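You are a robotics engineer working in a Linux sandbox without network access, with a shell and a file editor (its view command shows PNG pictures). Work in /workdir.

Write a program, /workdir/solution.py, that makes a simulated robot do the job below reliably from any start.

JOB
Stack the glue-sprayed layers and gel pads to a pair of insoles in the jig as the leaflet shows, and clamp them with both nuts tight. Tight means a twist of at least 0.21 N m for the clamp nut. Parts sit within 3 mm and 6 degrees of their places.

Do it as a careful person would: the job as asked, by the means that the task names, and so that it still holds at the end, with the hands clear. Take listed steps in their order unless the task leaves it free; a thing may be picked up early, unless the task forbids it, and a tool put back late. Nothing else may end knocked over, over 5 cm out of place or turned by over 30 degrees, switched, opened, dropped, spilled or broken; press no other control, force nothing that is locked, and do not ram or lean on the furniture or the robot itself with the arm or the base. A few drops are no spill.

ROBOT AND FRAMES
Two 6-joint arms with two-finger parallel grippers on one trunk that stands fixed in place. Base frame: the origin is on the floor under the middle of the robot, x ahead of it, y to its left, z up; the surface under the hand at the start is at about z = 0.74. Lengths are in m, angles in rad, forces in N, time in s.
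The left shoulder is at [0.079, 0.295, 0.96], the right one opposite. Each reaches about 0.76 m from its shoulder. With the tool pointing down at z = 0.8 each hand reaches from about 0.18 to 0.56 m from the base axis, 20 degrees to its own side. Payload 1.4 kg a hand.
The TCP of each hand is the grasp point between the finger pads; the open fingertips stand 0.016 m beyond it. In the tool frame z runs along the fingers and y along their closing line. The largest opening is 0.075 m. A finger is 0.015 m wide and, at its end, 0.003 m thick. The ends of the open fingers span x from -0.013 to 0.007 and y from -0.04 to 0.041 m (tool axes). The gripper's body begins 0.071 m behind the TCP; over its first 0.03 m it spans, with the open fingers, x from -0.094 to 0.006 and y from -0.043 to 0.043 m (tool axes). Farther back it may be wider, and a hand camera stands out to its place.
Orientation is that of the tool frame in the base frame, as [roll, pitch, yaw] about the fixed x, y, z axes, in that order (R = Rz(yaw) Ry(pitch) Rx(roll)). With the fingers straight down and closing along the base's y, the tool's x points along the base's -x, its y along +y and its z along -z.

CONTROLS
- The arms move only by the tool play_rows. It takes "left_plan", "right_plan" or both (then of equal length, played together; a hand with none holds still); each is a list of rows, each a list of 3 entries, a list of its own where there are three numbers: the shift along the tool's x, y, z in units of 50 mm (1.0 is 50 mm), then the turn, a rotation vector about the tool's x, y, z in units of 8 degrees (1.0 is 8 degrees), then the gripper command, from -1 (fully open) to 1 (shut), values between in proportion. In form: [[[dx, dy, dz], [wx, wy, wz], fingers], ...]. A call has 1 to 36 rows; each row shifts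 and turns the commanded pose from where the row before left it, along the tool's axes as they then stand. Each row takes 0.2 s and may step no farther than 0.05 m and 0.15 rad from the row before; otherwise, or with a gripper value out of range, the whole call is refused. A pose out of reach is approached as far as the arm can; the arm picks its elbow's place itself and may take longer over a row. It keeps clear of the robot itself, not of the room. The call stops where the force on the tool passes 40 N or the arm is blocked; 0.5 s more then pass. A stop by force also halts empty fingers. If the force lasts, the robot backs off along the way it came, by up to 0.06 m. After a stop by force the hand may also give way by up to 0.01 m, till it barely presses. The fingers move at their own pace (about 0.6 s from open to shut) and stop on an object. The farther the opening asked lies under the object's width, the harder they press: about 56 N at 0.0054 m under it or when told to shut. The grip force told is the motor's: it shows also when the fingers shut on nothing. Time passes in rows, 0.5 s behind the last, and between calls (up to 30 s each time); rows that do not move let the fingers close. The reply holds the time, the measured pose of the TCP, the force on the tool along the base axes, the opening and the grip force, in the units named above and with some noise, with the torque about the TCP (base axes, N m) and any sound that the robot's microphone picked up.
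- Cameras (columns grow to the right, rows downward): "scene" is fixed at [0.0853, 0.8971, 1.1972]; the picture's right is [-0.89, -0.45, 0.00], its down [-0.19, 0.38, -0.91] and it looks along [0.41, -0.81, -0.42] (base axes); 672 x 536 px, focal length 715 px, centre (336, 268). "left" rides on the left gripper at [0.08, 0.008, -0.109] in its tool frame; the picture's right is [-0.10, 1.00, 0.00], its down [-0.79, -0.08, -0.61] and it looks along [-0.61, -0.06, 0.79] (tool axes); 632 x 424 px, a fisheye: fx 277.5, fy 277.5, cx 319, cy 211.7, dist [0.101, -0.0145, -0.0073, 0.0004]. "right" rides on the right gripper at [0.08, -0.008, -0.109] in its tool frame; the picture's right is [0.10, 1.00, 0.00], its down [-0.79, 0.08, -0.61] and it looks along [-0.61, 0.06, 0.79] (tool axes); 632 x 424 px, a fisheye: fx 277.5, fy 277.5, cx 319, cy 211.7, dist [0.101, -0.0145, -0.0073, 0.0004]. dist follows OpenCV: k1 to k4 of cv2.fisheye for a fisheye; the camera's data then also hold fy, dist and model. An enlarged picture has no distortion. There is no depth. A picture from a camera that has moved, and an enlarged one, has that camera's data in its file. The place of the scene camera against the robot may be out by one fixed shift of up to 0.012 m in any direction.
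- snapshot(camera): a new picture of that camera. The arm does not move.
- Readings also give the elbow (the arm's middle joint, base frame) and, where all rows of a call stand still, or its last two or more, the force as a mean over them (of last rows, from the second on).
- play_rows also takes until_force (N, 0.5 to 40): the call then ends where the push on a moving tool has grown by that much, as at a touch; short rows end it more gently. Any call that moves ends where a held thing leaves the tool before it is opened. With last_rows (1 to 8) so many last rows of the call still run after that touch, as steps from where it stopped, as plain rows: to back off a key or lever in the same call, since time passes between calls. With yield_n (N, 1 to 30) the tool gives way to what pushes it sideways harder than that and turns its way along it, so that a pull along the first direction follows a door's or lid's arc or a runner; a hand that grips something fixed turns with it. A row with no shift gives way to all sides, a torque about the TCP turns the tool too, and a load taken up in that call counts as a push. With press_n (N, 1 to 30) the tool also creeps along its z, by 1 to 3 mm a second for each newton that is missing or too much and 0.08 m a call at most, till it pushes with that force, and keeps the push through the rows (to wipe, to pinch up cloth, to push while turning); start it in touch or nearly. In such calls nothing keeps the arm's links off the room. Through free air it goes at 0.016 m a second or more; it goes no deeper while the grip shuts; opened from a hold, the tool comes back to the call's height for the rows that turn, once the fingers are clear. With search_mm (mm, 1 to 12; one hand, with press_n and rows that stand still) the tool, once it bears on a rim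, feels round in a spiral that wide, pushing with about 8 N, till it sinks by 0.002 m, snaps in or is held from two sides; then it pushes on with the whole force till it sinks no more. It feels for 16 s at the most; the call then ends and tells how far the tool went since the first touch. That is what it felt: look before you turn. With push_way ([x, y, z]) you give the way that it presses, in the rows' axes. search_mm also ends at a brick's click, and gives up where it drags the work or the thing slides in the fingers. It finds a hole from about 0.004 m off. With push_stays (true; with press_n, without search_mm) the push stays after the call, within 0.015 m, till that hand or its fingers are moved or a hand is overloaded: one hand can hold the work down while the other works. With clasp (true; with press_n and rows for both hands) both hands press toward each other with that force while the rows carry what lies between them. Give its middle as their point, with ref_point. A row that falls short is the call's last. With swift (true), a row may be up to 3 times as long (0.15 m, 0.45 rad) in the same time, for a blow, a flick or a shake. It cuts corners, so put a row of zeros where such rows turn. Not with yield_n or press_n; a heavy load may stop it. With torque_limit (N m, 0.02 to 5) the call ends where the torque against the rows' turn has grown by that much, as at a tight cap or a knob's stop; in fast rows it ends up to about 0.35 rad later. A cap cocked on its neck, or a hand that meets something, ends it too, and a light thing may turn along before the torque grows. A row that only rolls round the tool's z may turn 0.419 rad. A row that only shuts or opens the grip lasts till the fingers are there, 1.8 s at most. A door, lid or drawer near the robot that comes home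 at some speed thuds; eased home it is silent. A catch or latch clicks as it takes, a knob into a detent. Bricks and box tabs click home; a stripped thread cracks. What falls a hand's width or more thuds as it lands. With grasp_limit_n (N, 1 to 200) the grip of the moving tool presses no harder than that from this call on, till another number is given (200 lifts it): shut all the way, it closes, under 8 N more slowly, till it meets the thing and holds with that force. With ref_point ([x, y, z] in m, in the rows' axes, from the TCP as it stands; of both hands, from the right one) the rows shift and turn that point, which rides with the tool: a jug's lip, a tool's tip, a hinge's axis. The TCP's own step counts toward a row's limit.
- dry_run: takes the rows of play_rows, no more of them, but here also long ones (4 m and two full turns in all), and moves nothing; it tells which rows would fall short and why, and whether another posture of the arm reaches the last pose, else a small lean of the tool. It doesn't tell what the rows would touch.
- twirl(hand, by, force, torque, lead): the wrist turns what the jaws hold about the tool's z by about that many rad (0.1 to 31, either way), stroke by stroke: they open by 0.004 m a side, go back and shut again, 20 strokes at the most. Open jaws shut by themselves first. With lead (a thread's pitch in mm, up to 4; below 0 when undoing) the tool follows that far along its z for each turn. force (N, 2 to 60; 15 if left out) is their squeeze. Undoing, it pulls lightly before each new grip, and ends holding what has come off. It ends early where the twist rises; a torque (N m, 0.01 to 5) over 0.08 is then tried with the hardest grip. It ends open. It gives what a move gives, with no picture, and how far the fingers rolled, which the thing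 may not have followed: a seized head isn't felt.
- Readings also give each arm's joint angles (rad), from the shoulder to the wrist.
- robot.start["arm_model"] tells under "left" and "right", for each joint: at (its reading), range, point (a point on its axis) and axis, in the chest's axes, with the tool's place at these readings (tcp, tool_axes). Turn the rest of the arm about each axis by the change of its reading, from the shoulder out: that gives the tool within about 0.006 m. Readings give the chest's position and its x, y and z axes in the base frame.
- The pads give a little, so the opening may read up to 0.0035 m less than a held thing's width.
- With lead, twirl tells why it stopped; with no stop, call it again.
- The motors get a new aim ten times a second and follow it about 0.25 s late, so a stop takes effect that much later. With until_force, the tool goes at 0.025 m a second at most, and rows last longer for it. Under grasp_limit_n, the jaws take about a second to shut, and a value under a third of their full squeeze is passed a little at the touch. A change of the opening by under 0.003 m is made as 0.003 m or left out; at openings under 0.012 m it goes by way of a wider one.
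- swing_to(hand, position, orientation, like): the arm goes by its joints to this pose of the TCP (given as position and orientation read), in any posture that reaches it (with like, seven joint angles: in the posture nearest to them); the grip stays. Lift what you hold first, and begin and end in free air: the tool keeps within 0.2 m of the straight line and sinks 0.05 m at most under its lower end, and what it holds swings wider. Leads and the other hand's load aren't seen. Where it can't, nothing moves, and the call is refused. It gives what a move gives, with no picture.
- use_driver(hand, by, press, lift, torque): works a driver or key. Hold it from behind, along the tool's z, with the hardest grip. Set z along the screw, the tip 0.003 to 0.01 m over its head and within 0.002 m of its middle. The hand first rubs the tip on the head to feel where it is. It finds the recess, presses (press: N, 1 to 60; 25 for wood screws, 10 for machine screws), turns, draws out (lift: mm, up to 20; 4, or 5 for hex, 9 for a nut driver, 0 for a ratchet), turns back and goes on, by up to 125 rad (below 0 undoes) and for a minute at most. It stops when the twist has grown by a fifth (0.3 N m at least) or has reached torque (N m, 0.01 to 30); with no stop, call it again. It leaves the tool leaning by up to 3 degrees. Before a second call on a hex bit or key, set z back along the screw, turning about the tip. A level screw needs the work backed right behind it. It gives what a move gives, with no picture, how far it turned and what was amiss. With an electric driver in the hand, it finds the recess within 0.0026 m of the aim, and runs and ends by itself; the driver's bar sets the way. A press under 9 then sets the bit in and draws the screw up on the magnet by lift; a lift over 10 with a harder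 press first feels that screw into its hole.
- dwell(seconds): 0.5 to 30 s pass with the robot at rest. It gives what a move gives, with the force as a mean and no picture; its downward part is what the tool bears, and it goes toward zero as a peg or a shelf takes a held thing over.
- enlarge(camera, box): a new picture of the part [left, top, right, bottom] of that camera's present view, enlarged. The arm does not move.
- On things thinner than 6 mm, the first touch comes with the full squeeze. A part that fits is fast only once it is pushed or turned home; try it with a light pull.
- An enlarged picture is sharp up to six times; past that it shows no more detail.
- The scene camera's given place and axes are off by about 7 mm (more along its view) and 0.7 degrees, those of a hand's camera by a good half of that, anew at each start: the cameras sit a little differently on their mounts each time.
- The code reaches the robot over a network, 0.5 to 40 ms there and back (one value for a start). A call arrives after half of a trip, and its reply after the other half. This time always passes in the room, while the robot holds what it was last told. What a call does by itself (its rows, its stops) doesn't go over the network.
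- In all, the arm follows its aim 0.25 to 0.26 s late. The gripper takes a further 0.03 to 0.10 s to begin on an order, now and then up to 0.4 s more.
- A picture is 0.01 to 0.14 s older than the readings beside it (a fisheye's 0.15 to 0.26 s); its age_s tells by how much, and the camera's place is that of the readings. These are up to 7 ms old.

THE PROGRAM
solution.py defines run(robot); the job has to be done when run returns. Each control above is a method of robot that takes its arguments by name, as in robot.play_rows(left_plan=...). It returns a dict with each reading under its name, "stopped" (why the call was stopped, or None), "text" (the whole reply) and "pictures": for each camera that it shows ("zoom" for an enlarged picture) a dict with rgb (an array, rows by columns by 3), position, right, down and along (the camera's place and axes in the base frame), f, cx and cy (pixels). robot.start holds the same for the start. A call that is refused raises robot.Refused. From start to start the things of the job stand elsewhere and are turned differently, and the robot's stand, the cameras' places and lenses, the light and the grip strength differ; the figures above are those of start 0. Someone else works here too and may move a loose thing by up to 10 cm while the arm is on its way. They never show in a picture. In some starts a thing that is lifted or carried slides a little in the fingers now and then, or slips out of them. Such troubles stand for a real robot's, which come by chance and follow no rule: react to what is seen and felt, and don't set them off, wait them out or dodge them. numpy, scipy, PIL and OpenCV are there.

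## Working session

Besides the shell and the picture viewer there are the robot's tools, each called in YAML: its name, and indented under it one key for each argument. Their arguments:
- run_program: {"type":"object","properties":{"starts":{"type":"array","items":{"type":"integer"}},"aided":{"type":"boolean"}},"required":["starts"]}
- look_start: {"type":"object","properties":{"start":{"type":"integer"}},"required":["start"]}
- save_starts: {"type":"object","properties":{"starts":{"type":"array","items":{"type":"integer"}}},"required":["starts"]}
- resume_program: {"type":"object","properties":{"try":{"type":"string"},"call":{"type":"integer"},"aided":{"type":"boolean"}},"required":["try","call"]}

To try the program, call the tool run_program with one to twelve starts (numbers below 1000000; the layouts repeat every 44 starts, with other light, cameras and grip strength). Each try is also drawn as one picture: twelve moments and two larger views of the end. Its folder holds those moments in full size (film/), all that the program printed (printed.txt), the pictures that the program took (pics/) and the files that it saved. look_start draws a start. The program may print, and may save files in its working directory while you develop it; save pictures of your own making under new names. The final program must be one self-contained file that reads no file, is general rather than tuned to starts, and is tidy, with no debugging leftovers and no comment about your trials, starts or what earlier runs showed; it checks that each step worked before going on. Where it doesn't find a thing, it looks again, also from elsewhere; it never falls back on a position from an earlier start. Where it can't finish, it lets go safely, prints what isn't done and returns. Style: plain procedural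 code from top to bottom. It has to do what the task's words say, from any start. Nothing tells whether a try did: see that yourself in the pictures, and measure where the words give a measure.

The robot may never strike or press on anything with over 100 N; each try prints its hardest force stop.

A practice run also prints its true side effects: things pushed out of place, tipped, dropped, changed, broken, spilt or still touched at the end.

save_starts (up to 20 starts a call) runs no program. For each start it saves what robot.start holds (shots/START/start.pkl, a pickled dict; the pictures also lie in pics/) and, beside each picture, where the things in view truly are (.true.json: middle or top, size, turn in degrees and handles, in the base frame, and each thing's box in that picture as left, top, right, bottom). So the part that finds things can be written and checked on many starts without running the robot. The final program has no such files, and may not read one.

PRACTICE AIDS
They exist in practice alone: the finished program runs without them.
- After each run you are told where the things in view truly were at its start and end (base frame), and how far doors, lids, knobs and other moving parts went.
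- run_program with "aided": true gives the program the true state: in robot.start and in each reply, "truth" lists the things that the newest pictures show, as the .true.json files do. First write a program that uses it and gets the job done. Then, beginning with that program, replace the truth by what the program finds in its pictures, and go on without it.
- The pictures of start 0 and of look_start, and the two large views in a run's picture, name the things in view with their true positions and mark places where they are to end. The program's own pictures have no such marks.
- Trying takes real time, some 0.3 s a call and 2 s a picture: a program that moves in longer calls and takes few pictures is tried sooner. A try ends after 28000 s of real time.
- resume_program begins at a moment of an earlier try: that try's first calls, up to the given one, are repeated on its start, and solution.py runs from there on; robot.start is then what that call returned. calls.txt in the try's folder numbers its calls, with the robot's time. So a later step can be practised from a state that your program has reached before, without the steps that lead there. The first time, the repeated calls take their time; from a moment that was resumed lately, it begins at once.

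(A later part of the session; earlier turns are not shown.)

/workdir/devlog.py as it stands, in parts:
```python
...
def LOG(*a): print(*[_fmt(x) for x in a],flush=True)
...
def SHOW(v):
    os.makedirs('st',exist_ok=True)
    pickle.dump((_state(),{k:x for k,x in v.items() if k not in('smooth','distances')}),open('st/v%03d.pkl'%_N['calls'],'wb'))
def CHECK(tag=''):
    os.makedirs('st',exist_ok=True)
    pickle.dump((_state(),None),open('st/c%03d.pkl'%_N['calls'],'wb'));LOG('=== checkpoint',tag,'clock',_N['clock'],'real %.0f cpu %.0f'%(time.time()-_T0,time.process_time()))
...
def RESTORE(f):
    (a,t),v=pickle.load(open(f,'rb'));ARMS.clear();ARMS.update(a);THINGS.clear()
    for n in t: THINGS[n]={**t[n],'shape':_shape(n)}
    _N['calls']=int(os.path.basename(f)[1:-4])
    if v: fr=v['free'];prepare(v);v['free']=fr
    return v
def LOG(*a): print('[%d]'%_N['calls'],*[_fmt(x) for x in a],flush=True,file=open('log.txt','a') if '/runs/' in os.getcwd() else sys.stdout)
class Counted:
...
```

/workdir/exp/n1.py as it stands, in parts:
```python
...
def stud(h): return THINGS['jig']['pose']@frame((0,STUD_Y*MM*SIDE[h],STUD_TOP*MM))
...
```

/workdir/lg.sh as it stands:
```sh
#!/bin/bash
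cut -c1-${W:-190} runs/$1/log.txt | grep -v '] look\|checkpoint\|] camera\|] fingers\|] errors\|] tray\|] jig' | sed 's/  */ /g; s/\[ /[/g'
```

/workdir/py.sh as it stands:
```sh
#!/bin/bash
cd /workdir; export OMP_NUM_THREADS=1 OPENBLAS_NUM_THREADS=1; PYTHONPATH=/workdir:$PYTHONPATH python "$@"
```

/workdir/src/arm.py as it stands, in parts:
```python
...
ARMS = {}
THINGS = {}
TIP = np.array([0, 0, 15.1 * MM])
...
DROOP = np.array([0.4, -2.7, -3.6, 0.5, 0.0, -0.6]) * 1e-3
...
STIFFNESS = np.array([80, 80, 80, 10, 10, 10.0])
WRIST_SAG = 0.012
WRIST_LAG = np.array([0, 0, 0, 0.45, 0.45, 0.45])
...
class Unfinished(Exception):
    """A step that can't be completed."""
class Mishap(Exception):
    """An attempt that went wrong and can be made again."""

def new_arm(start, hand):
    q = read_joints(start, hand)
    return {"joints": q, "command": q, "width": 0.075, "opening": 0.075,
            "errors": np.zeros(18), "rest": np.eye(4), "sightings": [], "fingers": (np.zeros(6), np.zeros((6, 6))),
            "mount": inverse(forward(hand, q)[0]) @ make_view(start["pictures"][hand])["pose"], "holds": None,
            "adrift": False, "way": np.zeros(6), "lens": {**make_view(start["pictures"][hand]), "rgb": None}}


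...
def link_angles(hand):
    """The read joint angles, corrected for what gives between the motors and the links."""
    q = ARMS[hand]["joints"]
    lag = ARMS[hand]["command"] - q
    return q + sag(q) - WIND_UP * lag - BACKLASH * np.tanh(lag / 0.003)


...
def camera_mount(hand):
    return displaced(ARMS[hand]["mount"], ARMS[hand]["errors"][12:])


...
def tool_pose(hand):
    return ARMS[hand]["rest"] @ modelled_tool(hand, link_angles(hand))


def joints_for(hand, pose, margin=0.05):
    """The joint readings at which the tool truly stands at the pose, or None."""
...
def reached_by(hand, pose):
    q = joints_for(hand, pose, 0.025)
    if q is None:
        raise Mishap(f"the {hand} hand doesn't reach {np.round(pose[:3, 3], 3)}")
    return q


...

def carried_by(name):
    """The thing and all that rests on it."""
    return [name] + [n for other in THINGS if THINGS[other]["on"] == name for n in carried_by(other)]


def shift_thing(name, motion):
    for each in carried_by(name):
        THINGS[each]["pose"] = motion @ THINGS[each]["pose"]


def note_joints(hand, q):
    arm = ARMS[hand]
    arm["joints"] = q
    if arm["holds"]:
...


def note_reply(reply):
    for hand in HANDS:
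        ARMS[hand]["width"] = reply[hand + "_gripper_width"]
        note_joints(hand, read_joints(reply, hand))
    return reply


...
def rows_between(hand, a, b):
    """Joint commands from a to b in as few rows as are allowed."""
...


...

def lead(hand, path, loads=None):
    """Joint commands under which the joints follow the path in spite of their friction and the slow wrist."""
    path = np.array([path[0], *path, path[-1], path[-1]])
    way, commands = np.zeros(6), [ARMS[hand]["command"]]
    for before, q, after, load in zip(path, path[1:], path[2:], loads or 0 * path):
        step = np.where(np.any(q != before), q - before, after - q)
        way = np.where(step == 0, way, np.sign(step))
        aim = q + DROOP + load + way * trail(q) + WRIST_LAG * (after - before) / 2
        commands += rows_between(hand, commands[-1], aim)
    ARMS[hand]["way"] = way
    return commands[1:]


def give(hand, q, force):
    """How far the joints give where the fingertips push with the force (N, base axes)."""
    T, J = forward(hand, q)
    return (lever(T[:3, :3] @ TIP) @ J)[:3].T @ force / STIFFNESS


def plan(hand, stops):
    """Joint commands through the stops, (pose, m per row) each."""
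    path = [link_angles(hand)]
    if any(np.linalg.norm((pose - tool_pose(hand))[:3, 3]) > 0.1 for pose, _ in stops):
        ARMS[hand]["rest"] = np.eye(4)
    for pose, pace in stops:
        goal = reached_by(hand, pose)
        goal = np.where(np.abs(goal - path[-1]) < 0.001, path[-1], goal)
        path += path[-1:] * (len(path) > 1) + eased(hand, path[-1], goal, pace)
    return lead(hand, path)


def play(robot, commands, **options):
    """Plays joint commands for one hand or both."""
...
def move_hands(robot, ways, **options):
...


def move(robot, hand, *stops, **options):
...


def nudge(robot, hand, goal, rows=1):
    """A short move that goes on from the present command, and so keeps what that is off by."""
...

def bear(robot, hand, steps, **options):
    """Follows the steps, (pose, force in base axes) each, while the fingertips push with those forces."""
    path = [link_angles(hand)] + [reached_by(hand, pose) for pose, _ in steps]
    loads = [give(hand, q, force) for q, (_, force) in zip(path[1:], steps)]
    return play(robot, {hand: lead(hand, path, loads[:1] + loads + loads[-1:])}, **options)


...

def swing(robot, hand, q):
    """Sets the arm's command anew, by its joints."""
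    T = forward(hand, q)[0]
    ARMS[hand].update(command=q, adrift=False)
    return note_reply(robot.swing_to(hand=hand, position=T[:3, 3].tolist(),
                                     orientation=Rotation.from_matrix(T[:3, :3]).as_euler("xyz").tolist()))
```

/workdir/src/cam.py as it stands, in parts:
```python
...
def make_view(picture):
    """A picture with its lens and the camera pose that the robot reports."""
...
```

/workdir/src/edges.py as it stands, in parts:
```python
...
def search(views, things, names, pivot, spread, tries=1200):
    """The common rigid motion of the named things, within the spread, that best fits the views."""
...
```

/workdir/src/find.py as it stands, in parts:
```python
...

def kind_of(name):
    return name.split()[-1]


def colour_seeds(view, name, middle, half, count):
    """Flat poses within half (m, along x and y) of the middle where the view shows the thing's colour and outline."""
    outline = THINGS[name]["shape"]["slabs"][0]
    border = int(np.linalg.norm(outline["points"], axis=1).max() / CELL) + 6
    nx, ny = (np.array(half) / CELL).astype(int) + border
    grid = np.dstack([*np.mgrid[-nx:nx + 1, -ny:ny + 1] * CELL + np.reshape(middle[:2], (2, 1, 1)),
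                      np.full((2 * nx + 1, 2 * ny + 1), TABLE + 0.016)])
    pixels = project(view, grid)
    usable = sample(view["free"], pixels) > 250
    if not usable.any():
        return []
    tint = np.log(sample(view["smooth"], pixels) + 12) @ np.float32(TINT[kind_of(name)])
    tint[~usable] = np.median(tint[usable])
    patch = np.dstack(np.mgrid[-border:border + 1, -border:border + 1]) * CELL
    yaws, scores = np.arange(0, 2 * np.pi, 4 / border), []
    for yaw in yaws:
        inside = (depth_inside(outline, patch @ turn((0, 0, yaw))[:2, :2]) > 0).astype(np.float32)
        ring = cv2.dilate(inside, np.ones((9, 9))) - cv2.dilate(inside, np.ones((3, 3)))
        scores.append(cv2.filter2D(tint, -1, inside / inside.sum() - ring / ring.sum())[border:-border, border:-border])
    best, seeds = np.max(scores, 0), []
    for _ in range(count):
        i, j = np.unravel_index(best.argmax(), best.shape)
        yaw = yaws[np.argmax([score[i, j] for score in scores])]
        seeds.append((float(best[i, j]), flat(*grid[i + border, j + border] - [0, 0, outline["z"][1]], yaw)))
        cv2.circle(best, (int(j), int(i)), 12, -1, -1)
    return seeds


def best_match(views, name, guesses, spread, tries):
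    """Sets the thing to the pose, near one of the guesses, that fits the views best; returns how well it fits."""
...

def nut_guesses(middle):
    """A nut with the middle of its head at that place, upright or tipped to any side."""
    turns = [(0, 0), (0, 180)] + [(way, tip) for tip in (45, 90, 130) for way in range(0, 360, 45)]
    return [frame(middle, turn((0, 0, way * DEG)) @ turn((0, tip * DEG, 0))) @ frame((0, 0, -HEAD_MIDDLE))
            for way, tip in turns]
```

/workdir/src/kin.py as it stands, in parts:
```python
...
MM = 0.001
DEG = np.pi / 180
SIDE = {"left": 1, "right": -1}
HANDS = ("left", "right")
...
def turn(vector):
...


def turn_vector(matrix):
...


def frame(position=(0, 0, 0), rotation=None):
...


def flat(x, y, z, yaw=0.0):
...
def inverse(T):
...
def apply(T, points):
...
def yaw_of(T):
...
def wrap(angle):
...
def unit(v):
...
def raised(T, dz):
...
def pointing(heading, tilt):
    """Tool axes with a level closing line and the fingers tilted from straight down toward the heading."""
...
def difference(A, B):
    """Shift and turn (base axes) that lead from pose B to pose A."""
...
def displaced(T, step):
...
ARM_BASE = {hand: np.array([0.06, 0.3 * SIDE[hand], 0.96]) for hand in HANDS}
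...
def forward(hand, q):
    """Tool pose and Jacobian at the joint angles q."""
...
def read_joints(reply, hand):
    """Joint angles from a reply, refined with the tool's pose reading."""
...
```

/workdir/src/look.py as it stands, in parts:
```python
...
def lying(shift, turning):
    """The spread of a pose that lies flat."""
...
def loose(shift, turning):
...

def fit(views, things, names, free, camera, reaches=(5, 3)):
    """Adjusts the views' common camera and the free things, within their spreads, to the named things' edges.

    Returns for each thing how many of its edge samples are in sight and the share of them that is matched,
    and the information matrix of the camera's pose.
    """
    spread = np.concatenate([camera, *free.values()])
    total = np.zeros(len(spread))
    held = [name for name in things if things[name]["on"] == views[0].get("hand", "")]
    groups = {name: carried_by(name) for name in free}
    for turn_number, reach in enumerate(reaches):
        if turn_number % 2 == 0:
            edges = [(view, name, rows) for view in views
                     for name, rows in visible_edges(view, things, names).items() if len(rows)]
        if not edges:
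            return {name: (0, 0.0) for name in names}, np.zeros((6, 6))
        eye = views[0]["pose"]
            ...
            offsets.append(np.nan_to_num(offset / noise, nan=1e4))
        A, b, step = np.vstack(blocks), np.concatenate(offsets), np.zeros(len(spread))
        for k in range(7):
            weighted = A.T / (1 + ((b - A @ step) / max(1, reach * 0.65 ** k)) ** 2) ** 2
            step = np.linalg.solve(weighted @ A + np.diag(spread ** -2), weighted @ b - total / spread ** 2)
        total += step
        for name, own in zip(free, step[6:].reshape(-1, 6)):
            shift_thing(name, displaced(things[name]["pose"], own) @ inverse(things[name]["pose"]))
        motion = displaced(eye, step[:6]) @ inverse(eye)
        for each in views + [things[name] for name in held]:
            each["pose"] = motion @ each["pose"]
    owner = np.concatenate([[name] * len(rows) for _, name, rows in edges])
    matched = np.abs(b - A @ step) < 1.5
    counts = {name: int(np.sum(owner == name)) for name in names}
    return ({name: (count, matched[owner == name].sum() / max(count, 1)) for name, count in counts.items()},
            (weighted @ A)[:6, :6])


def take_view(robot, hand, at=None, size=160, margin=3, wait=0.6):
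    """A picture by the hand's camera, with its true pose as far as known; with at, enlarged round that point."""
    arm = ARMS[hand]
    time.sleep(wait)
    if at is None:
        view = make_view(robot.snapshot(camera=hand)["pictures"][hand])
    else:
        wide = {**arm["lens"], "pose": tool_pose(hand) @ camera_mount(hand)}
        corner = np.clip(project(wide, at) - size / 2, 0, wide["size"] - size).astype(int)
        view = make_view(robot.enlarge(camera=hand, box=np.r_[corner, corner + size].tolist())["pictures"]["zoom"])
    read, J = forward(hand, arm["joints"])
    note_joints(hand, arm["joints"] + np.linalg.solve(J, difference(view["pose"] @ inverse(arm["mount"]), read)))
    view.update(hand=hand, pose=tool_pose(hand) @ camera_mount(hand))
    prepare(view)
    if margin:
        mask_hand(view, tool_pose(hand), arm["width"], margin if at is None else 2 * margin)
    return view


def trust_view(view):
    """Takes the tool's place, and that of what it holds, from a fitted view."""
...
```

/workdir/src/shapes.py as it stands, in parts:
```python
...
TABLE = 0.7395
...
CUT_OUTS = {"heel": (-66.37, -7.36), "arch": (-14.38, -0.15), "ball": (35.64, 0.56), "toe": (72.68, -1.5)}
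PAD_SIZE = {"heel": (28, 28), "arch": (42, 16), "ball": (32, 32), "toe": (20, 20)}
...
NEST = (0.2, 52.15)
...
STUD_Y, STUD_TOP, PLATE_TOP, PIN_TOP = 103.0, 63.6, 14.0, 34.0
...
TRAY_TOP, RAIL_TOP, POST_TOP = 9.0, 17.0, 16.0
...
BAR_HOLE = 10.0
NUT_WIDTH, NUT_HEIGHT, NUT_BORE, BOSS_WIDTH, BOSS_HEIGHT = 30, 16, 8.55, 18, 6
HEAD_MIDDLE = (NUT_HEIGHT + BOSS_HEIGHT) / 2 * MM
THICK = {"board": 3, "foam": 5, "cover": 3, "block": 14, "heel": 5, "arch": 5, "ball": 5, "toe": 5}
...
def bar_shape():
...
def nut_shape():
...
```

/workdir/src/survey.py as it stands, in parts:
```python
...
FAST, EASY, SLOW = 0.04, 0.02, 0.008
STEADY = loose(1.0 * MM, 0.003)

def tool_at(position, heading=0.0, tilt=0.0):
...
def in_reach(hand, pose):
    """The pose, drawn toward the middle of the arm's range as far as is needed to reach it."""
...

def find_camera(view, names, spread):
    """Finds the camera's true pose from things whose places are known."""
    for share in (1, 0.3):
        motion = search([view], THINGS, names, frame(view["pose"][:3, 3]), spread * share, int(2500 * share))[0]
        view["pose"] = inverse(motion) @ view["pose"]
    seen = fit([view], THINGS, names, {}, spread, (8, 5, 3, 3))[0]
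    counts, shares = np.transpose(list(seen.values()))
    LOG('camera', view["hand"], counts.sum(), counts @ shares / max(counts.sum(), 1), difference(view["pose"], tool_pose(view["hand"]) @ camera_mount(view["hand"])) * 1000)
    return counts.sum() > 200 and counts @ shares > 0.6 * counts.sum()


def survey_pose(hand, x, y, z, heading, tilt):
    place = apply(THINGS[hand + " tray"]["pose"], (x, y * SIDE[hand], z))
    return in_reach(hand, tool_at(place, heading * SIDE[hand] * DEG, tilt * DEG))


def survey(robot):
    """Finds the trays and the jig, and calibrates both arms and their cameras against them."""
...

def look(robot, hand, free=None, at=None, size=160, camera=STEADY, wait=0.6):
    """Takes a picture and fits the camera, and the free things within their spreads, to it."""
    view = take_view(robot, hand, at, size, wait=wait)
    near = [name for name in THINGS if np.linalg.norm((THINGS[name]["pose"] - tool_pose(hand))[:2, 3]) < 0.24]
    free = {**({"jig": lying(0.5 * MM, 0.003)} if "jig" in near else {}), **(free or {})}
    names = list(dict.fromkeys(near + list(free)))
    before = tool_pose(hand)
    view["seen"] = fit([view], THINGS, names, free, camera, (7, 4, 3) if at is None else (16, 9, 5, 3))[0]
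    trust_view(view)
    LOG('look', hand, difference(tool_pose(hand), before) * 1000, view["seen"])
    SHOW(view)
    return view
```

View /workdir/pics/a.png

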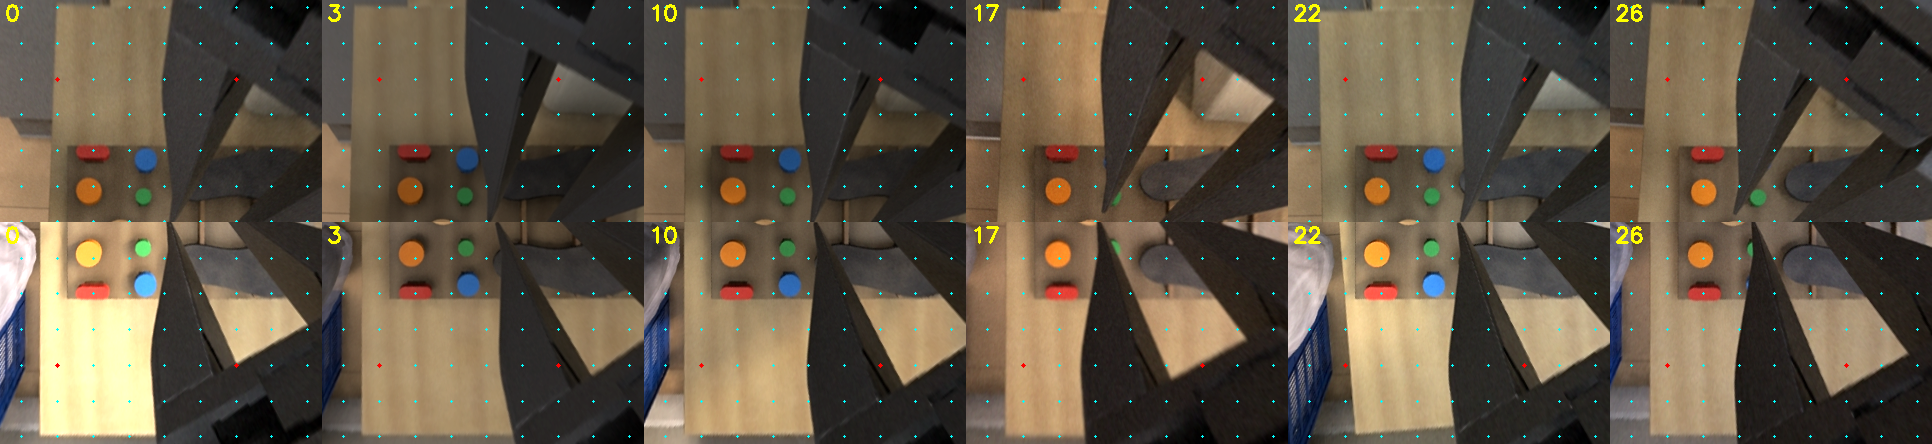

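```bash
cd /workdir && for r in 025 026 027 028; do echo "== $r"; sed -n '/^def run/,$p' runs/${r}_start15/solution.py | grep -c torque_limit; done; sed -n '/^def run/,$p' runs/026_start15/solution.py; W=200 ./lg.sh 026_start15 | tail -30
```

```text
== 025
1
== 026
0
== 027
0
== 028
0
def run(robot):
    robot=Counted(robot);RESTORE('/workdir/runs/025_start15/st/c155.pkl')
    h='right';n='right nut';a=ARMS[h]
    Z=lambda:look(robot,h,{n:np.array([1e-4,1e-4,.001,1e-6,1e-6,.1]),'jig':lying(.002,.02)},at=stud(h)[:3,3],size=200,wait=0.3,camera=STEADY/2)
    a0=114.3*DEG;z=THINGS[n]['pose'][2,3]+6*MM;c=stud(h)[:3,3]
    G=lambda a,dz=0:tips_at(flat(c[0],c[1],z+dz,a),12*DEG)
    r=set_fingers(robot,h,0,grasp_limit_n=200);b=a0
    for k in range(50):
        d=0.1 if (a['command']-a['joints'])[5]>-0.018 else 0.03
        try: r=play(robot,{h:[a['command']+reached_by(h,G(b-d))-reached_by(h,G(b))]})
        except Mishap: break
        b-=d
        T=tool_pose(h);LOG('t',int(np.arctan2(-T[0,1],T[1,1])*1000),int(r[h+'_moment'][2]*1000),((a['command']-a['joints'])*1000).astype(int),miss(h,G(b)),a['width']*1000)
        if (a['command']-a['joints'])[5]<-0.2: break
    Z();nutlog('ZOOM',h);CHECK()
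[178] t 1106 320 [-1 -7 4 -13 -4 -48] [0.04 1.63 -0.84] 27.00
[179] t 1077 450 [-1 -7 4 -13 -5 -50] [-0.36 1.24 -0.9 ] 27.00
[180] t 1078 680 [-1 -8 6 -16 -9 -78] [-0.46 0.93 -0.88] 27.00
[181] t 1074 880 [-1 -8 7 -19 -13 -101] [-0.55 0.83 -0.93] 27.00
[182] t 1058 1070 [-1 -9 8 -20 -14 -113] [-0.54 0.52 -0.92] 27.00
[183] t 1053 1220 [-1 -9 9 -22 -19 -136] [-0.35 0.45 -0.94] 27.00
[184] t 1036 1340 [-2 -10 10 -22 -20 -146] [0.07 0.93 -0.92] 27.20
[185] t 1012 1390 [-3 -10 10 -21 -21 -151] [0.37 1.16 -1.11] 27.50
[186] t 982 1350 [-2 -8 7 -19 -20 -151] [-0.23 0.58 -0.84] 27.80
[187] t 941 1190 [-3 -6 3 -13 -16 -140] [0.27 0.79 -0.81] 28.00
[188] t 903 1190 [-2 -7 5 -12 -15 -134] [0.71 0.15 -0.67] 28.30
[189] t 870 1090 [-3 -8 7 -10 -14 -131] [1.21 0.21 -0.83] 28.50
[190] t 833 1080 [-3 -7 5 -6 -12 -124] [1.53 0.37 -0.71] 28.50
[191] t 794 970 [-4 -7 5 -3 -10 -116] [2.18 0.43 -0.71] 28.80
[192] t 758 890 [-4 -7 4 0 -9 -110] [2.6 0.46 -0.81] 28.80
[193] t 719 800 [-4 -7 4 3 -6 -102] [3.42 0.5 -0.76] 28.80
[194] t 684 660 [-5 -8 6 4 -4 -97] [3.94 0.55 -0.66] 29.00
[195] t 637 680 [-4 -8 6 8 -2 -82] [4.78 0.39 -0.79] 28.80
[196] t 560 210 [-3 -8 5 14 7 -42] [5.72 0.07 -0.72] 27.80
[197] t 534 300 [-2 -9 6 15 6 -47] [6.24 -0.54 -0.71] 27.50
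[198] t 508 310 [-2 -8 6 17 6 -51] [6.66 -0.55 -0.7 ] 27.50
[199] t 478 360 [-2 -8 6 19 6 -51] [7.12 -0.33 -0.7 ] 27.00
[200] t 452 390 [-2 -8 4 21 6 -55] [7.44 -0.39 -0.59] 27.00
[201] t 430 470 [-2 -7 4 23 5 -62] [7.81 -0.24 -0.62] 26.70
[202] t 406 480 [-3 -7 3 26 6 -67] [8.04 -0.13 -0.57] 26.70
[203] t 389 600 [-3 -7 3 26 4 -79] [8.05 0.08 -0.67] 26.70
[204] t 360 610 [-3 -6 1 28 6 -79] [8.09 0.48 -0.57] 26.70
[205] t 328 670 [-2 -7 2 26 5 -78] [7.89 0.28 -0.65] 26.70
[206] t 306 730 [-3 -6 1 27 4 -84] [7.62 0.77 -0.62] 26.70
[207] ZOOM [0.08 -0.43 -16.81] [-0. 0.] yaw -66.96 lag [-2.37 -7.24 3.93 25.71 4.31 -85.14]
```

```bash
cd /workdir && cp -r src /tmp/src_old && python - <<'E'
s=open('src/arm.py').read()
# mount is measured in the survey
s=s.replace('''def new_arm(start, hand):
    q = read_joints(start, hand)
    return {"joints": q, "command": q, "width": 0.075, "opening": 0.075,
            "errors": np.zeros(18), "rest": np.eye(4), "sightings": [], "fingers": (np.zeros(6), np.zeros((6, 6))),
            "mount": inverse(forward(hand, q)[0]) @ make_view(start["pictures"][hand])["pose"], "holds": None,
            "adrift": False, "way": np.zeros(6), "lens": {**make_view(start["pictures"][hand]), "rgb": None}}
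''','''def new_arm(hand, reply, view):
    """The record of an arm, from a reading and a picture taken at rest."""
    q = read_joints(reply, hand)
    return {"joints": q, "command": q, "way": np.zeros(6), "adrift": False, "width": 0.075, "opening": 0.075,
            "errors": np.zeros(18), "rest": np.eye(4), "sightings": [], "fingers": (np.zeros(6), np.zeros((6, 6))),
            "lens": view, "mount": inverse(forward(hand, q)[0]) @ view["pose"], "holds": None}
''')
s=s.replace('''def carried_by(name):''','''def kind_of(name):
    return name.split()[-1]


def carried_by(name):''')
a=s.index('def give');b=s.index('def plan')
give=s[a:b];s=s[:a]+s[b:]
s=s.replace('def lead(',give+'''def at_rest(hand, q):
    """The command that leaves the joints at q, in the middle of their friction."""
    weight = WEIGHT.get(kind_of(ARMS[hand]["holds"] or "nothing"), 0)
    return q + DROOP + give(hand, q, [0, 0, weight])


def lead(''')
s=s.replace('aim = q + DROOP + load +','aim = at_rest(hand, q) + load +')
s=s.replace('WRIST_SAG = 0.012','WEIGHT = {"block": 0.9, "bar": 1.1, "nut": 0.6}\nWRIST_SAG = 0.012')
a=s.index('def bear');b=s.index('def swing')
s=s[:a]+'''def bearing(hand, steps):
    """Joint commands through the steps, (pose, force in base axes) each, with the fingertips pushing that hard."""
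    path = [link_angles(hand)] + [reached_by(hand, pose) for pose, _ in steps]
    loads = [give(hand, q, force) for q, (_, force) in zip(path[1:], steps)]
    return lead(hand, path, loads[:1] + loads + loads[-1:])


def bear(robot, hand, steps):
    return play(robot, {hand: bearing(hand, steps)})


def set_fingers(robot, hand, opening, **options):
    """Moves the fingers while the arm rests on its friction."""
    ARMS[hand].update(opening=opening, way=np.zeros(6))
    commands = rows_between(hand, ARMS[hand]["command"], at_rest(hand, link_angles(hand)))
    return play(robot, {hand: commands + commands[-1:] * 3}, **options)


'''+s[b:]
open('src/arm.py','w').write(s)

s=open('src/survey.py').read()
s=s.replace('''    for hand in HANDS:
        ARMS[hand] = new_arm(robot.start, hand)
''','''    reply = robot.dwell(seconds=1.5)
    for hand in HANDS:
        ARMS[hand] = new_arm(hand, reply, make_view(robot.snapshot(camera=hand)["pictures"][hand]))
''')
a=s.index('def find_camera');b=s.index('def survey_pose')
s=s[:a]+'''def matched(seen):
    """The share of all edge samples in sight that a fit has matched."""
    counts, shares = np.transpose([(1, 0), *seen.values()])
    return counts @ shares / counts.sum()


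def find_camera(view, names, spread):
    """Finds the camera's true pose from things whose places are known."""
    for share in (1, 0.3):
        motion = search([view], THINGS, names, frame(view["pose"][:3, 3]), spread * share, int(2500 * share))[0]
        move_camera([view], inverse(motion))
    seen = fit([view], THINGS, names, {}, spread, (8, 5, 3, 3))[0]
    LOG('camera', view["hand"], matched(seen), difference(view["pose"], tool_pose(view["hand"]) @ camera_mount(view["hand"])) * 1000)
    return sum(count for count, _ in seen.values()) > 200 and matched(seen) > 0.6


'''+s[b:]
a=s.index('def look(')
s=s[:a]+'''def look(robot, hand, free=None, camera=STEADY, zoom=None):
    """Takes a picture (with zoom, also an enlarged one round that point) and fits the camera and the free things."""
    view, free = take_view(robot, hand), free or {}
    before = tool_pose(hand)
    known = [name for name in THINGS if np.linalg.norm((THINGS[name]["pose"] - tool_pose(hand))[:2, 3]) < 0.3
             and THINGS[name]["on"] != hand and name not in free]
    expected = view["pose"]
    seen = fit([view], THINGS, known, {}, camera, (7, 4))[0]
    if matched(seen) < 0.55:
        move_camera([view], expected @ inverse(view["pose"]))
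        if not find_camera(view, known, loose(0.007, 0.02)):
            move_camera([view], expected @ inverse(view["pose"]))
        seen = fit([view], THINGS, known, {}, camera / 3, (4,))[0]
    known = [name for name in known if seen[name][1] > 0.4]
    free = {**({"jig": lying(0.5 * MM, 0.003)} if "jig" in known else {}), **free}
    names = list(dict.fromkeys(known + list(free))) or ["jig"]
    view["seen"] = fit([view], THINGS, names, free, camera / 2, (7, 4, 3))[0]
    trust_view(view)
    LOG('look', hand, difference(tool_pose(hand), before) * 1000, view["seen"], 'ODD', {n: s for n, s in seen.items() if n not in known})
    SHOW(view)
    if zoom is not None:
        wide, view = view, take_view(robot, hand, zoom, wait=0)
        view["seen"] = fit([view, wide], THINGS, names, free, camera / 2, (8, 5, 3))[0]
        trust_view(view)
        LOG('look zoom', hand, difference(tool_pose(hand), before) * 1000, view["seen"])
        SHOW(view)
    return view
'''
s=s.replace('STEADY = loose(1.0 * MM, 0.003)','STEADY, ROUGH = loose(1.0 * MM, 0.003), loose(2.0 * MM, 0.008)')
open('src/survey.py','w').write(s)

s=open('src/look.py').read()
s=s.replace('''def fit(views''','''def move_camera(views, motion):
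    """Moves the views' common camera, and with it what its hand holds."""
    for each in views + [thing for thing in THINGS.values() if thing["on"] == views[0]["hand"]]:
        each["pose"] = motion @ each["pose"]


def fit(views''')
s=s.replace('''        motion = displaced(eye, step[:6]) @ inverse(eye)
        for each in views + [things[name] for name in held]:
            each["pose"] = motion @ each["pose"]
''','''        move_camera(views, displaced(eye, step[:6]) @ inverse(eye))
''')
s=s.replace('views[0].get("hand", "")','views[0]["hand"]').replace('margin=3, wait=0.6','margin=3, wait=0.4')
open('src/look.py','w').write(s)
E
cat > src/move.py <<'E'


# ---------------------------------------------------------------- getting about

def radial(hand, place):
    """The heading from the arm's base to the place."""
    return np.arctan2(*(place - ARM_BASE[hand])[1::-1])


def heading_of(tool):
    return np.arctan2(-tool[0, 1], tool[1, 1])


def aloft(hand, pose):
    """The pose, raised to the height at which the hand and its load clear all on the table."""
    return in_reach(hand, raised(pose, max(0, TABLE + 0.086 - apply(pose, TIP)[2])))


def rise(robot, hand):
    """Lifts the hand clear of the work and, after a stopped call, sets its command anew."""
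    if ARMS[hand]["adrift"]:
        swing(robot, hand, at_rest(hand, link_angles(hand)))
    if apply(tool_pose(hand), TIP)[2] < TABLE + 0.08:
        move(robot, hand, (aloft(hand, tool_pose(hand)), EASY))


def travel(robot, hand, goal):
    """Goes up, across and down to the goal."""
    rise(robot, hand)
    move(robot, hand, (aloft(hand, goal), FAST), (goal, EASY))


def stand_by(robot, hand):
    """Takes the hand back over its tray, out of the other's way."""
    goal = survey_pose(hand, -0.15, 0, 0.13, 0, 10)
    if np.linalg.norm((goal - tool_pose(hand))[:3, 3]) > 0.03:
        travel(robot, hand, goal)


def miss(hand, goal):
    """How far (mm) the fingertips are from their goal: ahead, along the closing line and upward."""
    return (apply(tool_pose(hand), TIP) - apply(goal, TIP)) @ turn((0, 0, heading_of(goal))) / MM


def settle(robot, hand, goal, tolerance):
    """Nudges the fingertips until they are within about the tolerance (mm) of the goal."""
    for k in range(7):
        if np.all(np.abs(miss(hand, goal)) < np.multiply(tolerance, 1 + 0.1 * k)):
            break
        nudge(robot, hand, goal)
    LOG('settled', k, miss(hand, goal))
E
python - <<'E'
s=open('/workdir/src/find.py').read()
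s=s.replace('''def kind_of(name):
    return name.split()[-1]


''','''def is_small(name):
    return kind_of(name) in (*PAD_SIZE, "nut")


def middle_of(name):
    return apply(THINGS[name]["pose"], (0, 0, np.mean(THINGS[name]["shape"]["slabs"][0]["z"])))


def lean_of(name):
    return np.arccos(np.clip(THINGS[name]["pose"][2, 2], -1, 1))


def shows(view, name, share=0.55):
    return view["seen"][name][0] > 12 and view["seen"][name][1] > share


def lose(name):
    """Takes a thing out of the model until it is found again, near where it last was."""
    if "sought at" not in THINGS[name]:
        THINGS[name].update({"sought at": middle_of(name), "pose": frame((-1, 0, 0)), "on": None})


''')
a=s.index('def nut_guesses')
s=s[:a]+'''def guesses_at(name, middle, yaw):
    """Poses in which a thing with its middle about there may lie; a nut may also be tipped to any side."""
    if kind_of(name) != "nut":
        return [flat(*middle + [0, 0, dz * MM], yaw) for dz in (-14, -4, 6)]
    turns = [(0, 0), (0, 180)] + [(way, tip) for tip in (45, 90, 130) for way in range(0, 360, 45)]
    return [frame(middle, turn((0, 0, way * DEG)) @ turn((0, tip * DEG, 0))) @ frame((0, 0, -HEAD_MIDDLE))
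            for way, tip in turns]


def crossing(views, points):
    """The point nearest to the sight lines from the views through the points."""
    eyes = [view["pose"][:3, 3] for view in views]
    across = [np.eye(3) - np.outer(unit(point - eye), unit(point - eye)) for point, eye in zip(points, eyes)]
    return np.linalg.solve(sum(across), sum(A @ eye for A, eye in zip(across, eyes)))


def examine(robot, hand, name, place):
    """Looks at the place from two sides and, if the thing is there, finds how it lies."""
    small, thing, views, seeds = is_small(name), THINGS[name], [], []
    for side in (-35, 35):
        heading = radial(hand, place) + side * DEG
        travel(robot, hand, in_reach(hand, tool_at(place + [0, 0, 0.085 if small else 0.14], heading, 0)))
        view = look(robot, hand, camera=ROUGH)
        seeds += colour_seeds(view, name, place, (0.03, 0.03), 1)
        if len(seeds) == len(views):
            return False
        views.append(take_view(robot, hand, seeds[-1][1], 110, wait=0) if small else view)
    middle = crossing(views, [seed[1] for seed in seeds])
    middle[2] = np.clip(middle[2], TABLE + 0.008, TABLE + 0.06)
    spread = [0.007, 0.007, 0.007, 0.4, 0.4, 0.27] if small else [0.01, 0.01, 0.008, 0.2, 0.12, 0.1]
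    score = best_match(views, name, guesses_at(name, middle, max(seeds, key=lambda seed: seed[0])[2]), spread, 600)
    count, share = fit(views, THINGS, [name], {name: loose(2 * MM, 0.1)}, STEADY / 100, (8, 5, 3, 3))[0][name]
    LOG('EXAMINE', name, [s[0] for s in seeds], (middle - middle_of(name)) * 1000, score, count, share, (thing["pose"][:3, 3] - [0, 0, TABLE]) * 1000, 'lean', lean_of(name) / DEG, yaw_of(thing["pose"]) / DEG)
    SHOW(views[-1])
    if count < 40 or share < 0.5:
        thing["pose"] = frame((-1, 0, 0))
        return False
    if lean_of(name) < (7 if small else 2) * DEG:
        top = thing["shape"]["slabs"][0]["z"][1]
        thing["pose"] = flat(*apply(thing["pose"], (0, 0, top)) - [0, 0, top], yaw_of(thing["pose"]))
    return True


def locate(robot, hand, name):
    """Seeks a lost thing round the place where it was expected, from several stations."""
    if "sought at" not in THINGS[name]:
        return
    expected = THINGS[name]["sought at"]
    ARMS[hand]["opening"] = 0.02
    tried = [middle_of(other) for other in THINGS if kind_of(other) == kind_of(name)]
    for x, y, heading in ((0, 0, 0), (0, 0.09, -40), (0, -0.09, 40), (-0.1, 0, 0), (0.08, 0, 60), (0.08, 0, -60)):
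        station = np.array([expected[0] + x, expected[1] + y, TABLE + 0.17])
        travel(robot, hand, in_reach(hand, tool_at(station, radial(hand, station) + heading * DEG, 0)))
        seeds = colour_seeds(look(robot, hand, camera=ROUGH), name, station, (0.16, 0.16), 4)
        LOG('seeds', name, *[(s[0], s[1][:2] * 1000) for s in seeds])
        seeds = [seed for seed in seeds if seed[0] > 0.18 and
                 all(np.linalg.norm((seed[1] - place)[:2]) > 0.025 for place in tried)]
        for _, place, _ in sorted(seeds, key=lambda seed: 3 * np.linalg.norm(seed[1] - expected) - np.log(seed[0]))[:2]:
            if examine(robot, hand, name, place):
                del THINGS[name]["sought at"]
                return
    raise Unfinished(f"the {name} isn't found")
'''
s=s.replace('''        seeds.append((float(best[i, j]), flat(*grid[i + border, j + border] - [0, 0, outline["z"][1]], yaw)))''','''        seeds.append((float(best[i, j]), grid[i + border, j + border], yaw))''')
s=s.replace('''"""Flat poses within half (m, along x and y) of the middle where the view shows the thing's colour and outline."""''','''"""(Contrast, place, yaw) of the spots within half (m, x and y) of the middle that have the thing's colour and outline."""''')
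open('/workdir/src/find.py','w').write(s)
E
cat > src/handle.py <<'E'


# ---------------------------------------------------------------- picking up and letting go

TIP_HALF = 5.5 * MM
WAIST = (-37, -4, 10)
# The opening read in the grip (mm), the room added for going down round the thing (mm) and the squeeze (N).
GRIPS = {"board": (48.3, 12, 10), "foam": (48.3, 12, 10), "cover": (48.3, 12, 10), "block": (47.5, 14, 40),
         "heel": (27.2, 13, 15), "arch": (15.2, 13, 15), "ball": (31.2, 13, 15), "toe": (19.2, 13, 15),
         "bar": (21, 15, 25), "nut": (27.5, 15, 40)}


def tips_at(place, tilt):
    """The tool pose with the fingertips' middle over the place, their lowest corner level with it."""
    lean = frame((0, 0, TIP_HALF * abs(np.sin(tilt))), pointing(0, tilt))
    return place @ lean @ frame(-TIP)


def pitched(pose, x, angle):
    """The pose with its far end raised by turning it about its own point x."""
    return pose @ frame((x, 0, 0), turn((0, -angle, 0))) @ frame((-x, 0, 0))


def offset(name, pose):
    """Shift (mm) and turn (degrees) of a thing from a pose, in the axes of that pose."""
    return difference(inverse(pose) @ THINGS[name]["pose"], np.eye(4)) / loose(MM, DEG)


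def reaches(hand, poses):
    """Whether the hand gets to these poses from above."""
    return all(joints_for(hand, raised(pose, dz), 0.07) is not None for pose in poses for dz in (0, 0.05))


def choose_grasp(hand, name, places, goals):
    """The least tilted tool pose, at one of the places in the thing's frame, that can bring it to the goals."""
    for tilt in np.arange(0, 48, 2) * DEG:
        for place in places:
            if reaches(hand, [pose @ tips_at(place, tilt) for pose in [THINGS[name]["pose"], *goals]]):
                LOG('grasp', name, tilt / DEG)
                return tips_at(place, tilt)
    raise Mishap(f"the {hand} hand can't reach the {name} and its place")


def feels(hand, name):
    return abs(ARMS[hand]["width"] / MM - GRIPS[kind_of(name)][0]) < 5


def pick(robot, hand, name, grasp):
    """Takes a thing, with the tool at the grasp (a pose in the thing's frame)."""
    arm, thing = ARMS[hand], THINGS[name]
    width, room, squeeze = GRIPS[kind_of(name)]
    arm["opening"] = (width + room) * MM
    travel(robot, hand, raised(thing["pose"] @ grasp, thing["shape"]["slabs"][0]["z"][1] + 0.012))
    spread = lying(2 * MM, 1e-6 if kind_of(name) in ("heel", "ball", "toe") else 0.03)
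    view = look(robot, hand, {name: spread}, ROUGH)
    LOG('BEFORE', name, view["seen"][name])
    if not shows(view, name):
        lose(name)
        raise Mishap(f"the {name} isn't where it was")
    move(robot, hand, (thing["pose"] @ grasp, SLOW))
    settle(robot, hand, thing["pose"] @ grasp, (1.5, 2, 0.8) if is_small(name) else (4, 2.5, 1.5))
    set_fingers(robot, hand, 0, grasp_limit_n=squeeze)
    LOG('GRIP', name, arm["width"] * 1000)
    if not feels(hand, name):
        set_fingers(robot, hand, (width + room) * MM)
        lose(name)
        raise Mishap(f"the fingers missed the {name}")
    grip = inverse(tool_pose(hand)) @ thing["pose"]
    arm.update(holds=name, grasp=grasp, grip=frame((0, -apply(grip @ grasp, TIP)[1], 0)) @ grip)
    thing.update({"on": hand, "taken from": thing["pose"]})


def holding_at(hand, pose):
    """The tool pose that puts the held thing at the pose."""
    return pose @ inverse(ARMS[hand]["grip"])


def square_up(hand):
    """Keeps of a held thing's shift and turn in the grip only what two flat fingers leave free."""
    arm = ARMS[hand]
    top = np.array([0, 0, THINGS[arm["holds"]]["shape"]["slabs"][0]["z"][1]])
    pitch = turn_vector((arm["grip"] @ arm["grasp"])[:3, :3]) * [0, 1, 0]
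    arm["grip"] = frame(apply(arm["grip"], top), turn(pitch) @ arm["grasp"][:3, :3].T) @ frame(-top)
    note_joints(hand, arm["joints"])


def check_load(robot, hand, beside=None):
    """Measures how the held thing sits in the fingers, also where it has slid in them."""
    arm, name = ARMS[hand], ARMS[hand]["holds"]
    free = {name: loose(2 * MM, 0.03), **(beside or {})}
    view = look(robot, hand, free, ROUGH)
    if not shows(view, name, 0.6):
        pivot = tool_pose(hand) @ frame(0.8 * TIP)
        shift_thing(name, search([view], THINGS, [name], pivot, [0.012, 0.002, 0.006, 0.04, 0.3, 0.1], 3000)[0])
        view["seen"] = fit([view], THINGS, [name], {name: free[name]}, STEADY / 100)[0]
        trust_view(view)
    if is_small(name) or name == "bar":
        square_up(hand)
    LOG('LOAD', name, view["seen"][name], difference(arm["grip"] @ arm["grasp"] @ frame(TIP), frame(TIP)) / loose(MM, DEG), arm["width"] * 1000)
    if not (feels(hand, name) and shows(view, name, 0.45)):
        raise Mishap(f"the {name} doesn't sit right in the fingers")


def let_go(robot, hand, support=None, room=8):
    name = ARMS[hand]["holds"]
    THINGS[name]["on"], ARMS[hand]["holds"] = support, None
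    set_fingers(robot, hand, min(ARMS[hand]["width"] + room * MM, 0.075))


def put_down(robot, hand, pose):
    """Sets the held thing down on the table or a tray."""
    name = ARMS[hand]["holds"]
    travel(robot, hand, holding_at(hand, raised(pose, 0.02)))
    check_load(robot, hand)
    move(robot, hand, (holding_at(hand, raised(pose, -1 * MM)), SLOW))
    LOG('PUT', name, offset(name, pose))
    let_go(robot, hand, room=14)
    THINGS[name]["pose"] = frame(np.r_[THINGS[name]["pose"][:2, 3], pose[2, 3]], pose[:3, :3])
E
cat > src/steps.py <<'E'


# ---------------------------------------------------------------- the lay-up

LEVEL = {"board": 14, "foam": 17, "cover": 22, "block": 25, "bar": 39, "nut": 47}


def seat(name):
    """Where a layer, block or pad belongs."""
    side, kind = name.split()
    if kind in CUT_OUTS:
        x, y = CUT_OUTS[kind]
        return THINGS[side + " foam"]["pose"] @ flat(x * MM, y * SIDE[side] * MM, 0)
    return THINGS["jig"]["pose"] @ flat(NEST[0] * MM, NEST[1] * SIDE[side] * MM, LEVEL[kind] * MM)


def over_nest(name, ahead, height, pitch):
    """A layer's pose with its heel that far ahead of its seat and that high over the table (mm), toe raised."""
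    return pitched(seat(name) @ frame((ahead * MM, 0, (height - LEVEL[kind_of(name)]) * MM)), -0.09, pitch * DEG)


def lay_sole(robot, hand, name):
    """Lays a layer or a press block between the pins of its nest, heel first."""
    side, kind = name.split()
    if ARMS[hand]["holds"] != name:
        x, y, yaw = np.multiply(WAIST, (MM, SIDE[side] * MM, SIDE[side] * DEG))
        places = [flat(x, y, 4 * MM if kind == "block" else -1.5 * MM, yaw + back) for back in (0, np.pi)]
        pick(robot, hand, name, choose_grasp(hand, name, places, [seat(name) @ frame((0.008, 0, 0))]))
    travel(robot, hand, holding_at(hand, over_nest(name, 3, 44, 4)))
    check_load(robot, hand)
    for k in range(5):
        off = offset(name, over_nest(name, 3, 39, 4))
        heel, ball = off[1] + off[5] * DEG * np.array([-90, 40])
        LOG('hover', k, off, heel, ball)
        if abs(heel) < 1.5 and abs(ball) < 0.8 and abs(off[0]) < 3:
            break
        nudge(robot, hand, holding_at(hand, over_nest(name, 3, 39, 4)))
    way = [(3, 30.5, 4, SLOW), (-3, 30.5, 4, SLOW / 2), (0, LEVEL[kind] + (1 if kind == "block" else 2.5), 0, SLOW / 2)]
    move(robot, hand, *[(holding_at(hand, over_nest(name, *stop)), pace) for *stop, pace in way])
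    check_load(robot, hand)
    ends = apply(THINGS[name]["pose"], [(0.09, 0, 0), (-0.09, 0, 0)])[:, 2] - TABLE
    LOG('DOWN', name, offset(name, seat(name)), ends * 1000)
    if ends.max() > (PIN_TOP - 3) * MM:
        raise Mishap(f"the {name} has caught on a pin")
    let_go(robot, hand, "jig")
    THINGS[name]["pose"] = seat(name)
    rise(robot, hand)
    view = look(robot, hand, {name: lying(2 * MM, 0.02)})
    off = offset(name, seat(name))
    LOG('PLACED', name, off, view["seen"][name])
    if not shows(view, name, 0.6) or np.hypot(*off[:2]) > 3 or abs(off[5]) > 4:
        lose(name)
        raise Mishap(f"the {name} doesn't lie flat in its nest")


def facing(hand, pose, symmetry):
    """The pose of a thing that looks the same that many times round, turned to point away from the arm."""
    return pose @ flat(0, 0, 0, 2 * np.pi / symmetry * np.round(
        (radial(hand, pose[:3, 3]) / 2 - yaw_of(pose)) * symmetry / (2 * np.pi)))


def over_cut_out(hand, name, ahead, height, pitch):
    """A pad's pose with its near edge that far ahead of its place and above it (mm), far edge raised."""
    place = facing(hand, seat(name), 2) @ frame((ahead * MM, 0, height * MM))
    return pitched(place, -PAD_SIZE[kind_of(name)][0] / 2 * MM, pitch * DEG)


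def lay_pad(robot, hand, name):
    """Dips a pad's near edge into its cut-out, draws it against the wall there and lets the pad down."""
    side, kind = name.split()
    foam = {side + " foam": lying(1 * MM, 0.01)}
    if ARMS[hand]["holds"] != name:
        THINGS[name]["pose"] = facing(hand, THINGS[name]["pose"], 2)
        goals = [over_cut_out(hand, name, 8, 0, 8)]
        pick(robot, hand, name, choose_grasp(hand, name, [flat(2.5 * MM, 0, 2 * MM)], goals))
    travel(robot, hand, holding_at(hand, over_cut_out(hand, name, 3.5, 12, 17)))
    check_load(robot, hand, foam)
    settle(robot, hand, holding_at(hand, over_cut_out(hand, name, 3.5, 8, 17)), (1.5, 1.2, 4))
    axes = over_cut_out(hand, name, 0, 0, 0)[:3, :3]
    for steps in ([(3.5, 5, 17, 0, 0), (3.5, 3, 17, 0, 0), (3.5, 1.5, 17, 0, 0.2)],
                  [(1, 1.5, 17, 0.3, 0.2), (-1, 1.5, 17, 0.5, 0.2)],
                  [(-0.5, 1, 14, 0.4, 0.2), (-0.5, 1, 11, 0.4, 0.2), (-0.5, 1, 8, 0.3, 0.2)]):
        bear(robot, hand, [(holding_at(hand, over_cut_out(hand, name, *stop)), axes @ [-back, 0, -down])
                           for *stop, back, down in steps])
        LOG('pad', offset(name, over_cut_out(hand, name, 0, 0, 0)))
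    let_go(robot, hand, side + " foam")
    THINGS[name]["pose"] = seat(name)
    move(robot, hand, (raised(tool_pose(hand), 0.025), EASY))
    view = look(robot, hand, {name: lying(0.3 * MM, 0.005), **foam}, zoom=middle_of(name))
    LOG('PLACED', name, offset(name, seat(name)), view["seen"][name], offset(side + " foam", seat(side + " foam")))


# ---------------------------------------------------------------- the clamp

def stud_top(hand):
    """The top of the stud on the hand's side."""
    tops = apply(THINGS["jig"]["pose"], np.array([(0, STUD_Y, STUD_TOP), (0, -STUD_Y, STUD_TOP)]) * MM)
    return tops[np.argmax(tops[:, 1] * SIDE[hand])]


def slip_on(robot, hand, top, turned, bore, lean, depth):
    """Puts the held thing's bore over a stud: leaning, it catches the stud's rim, and is righted while it bears on it."""
    name = ARMS[hand]["holds"]

    def pose(ahead, height, pitch):
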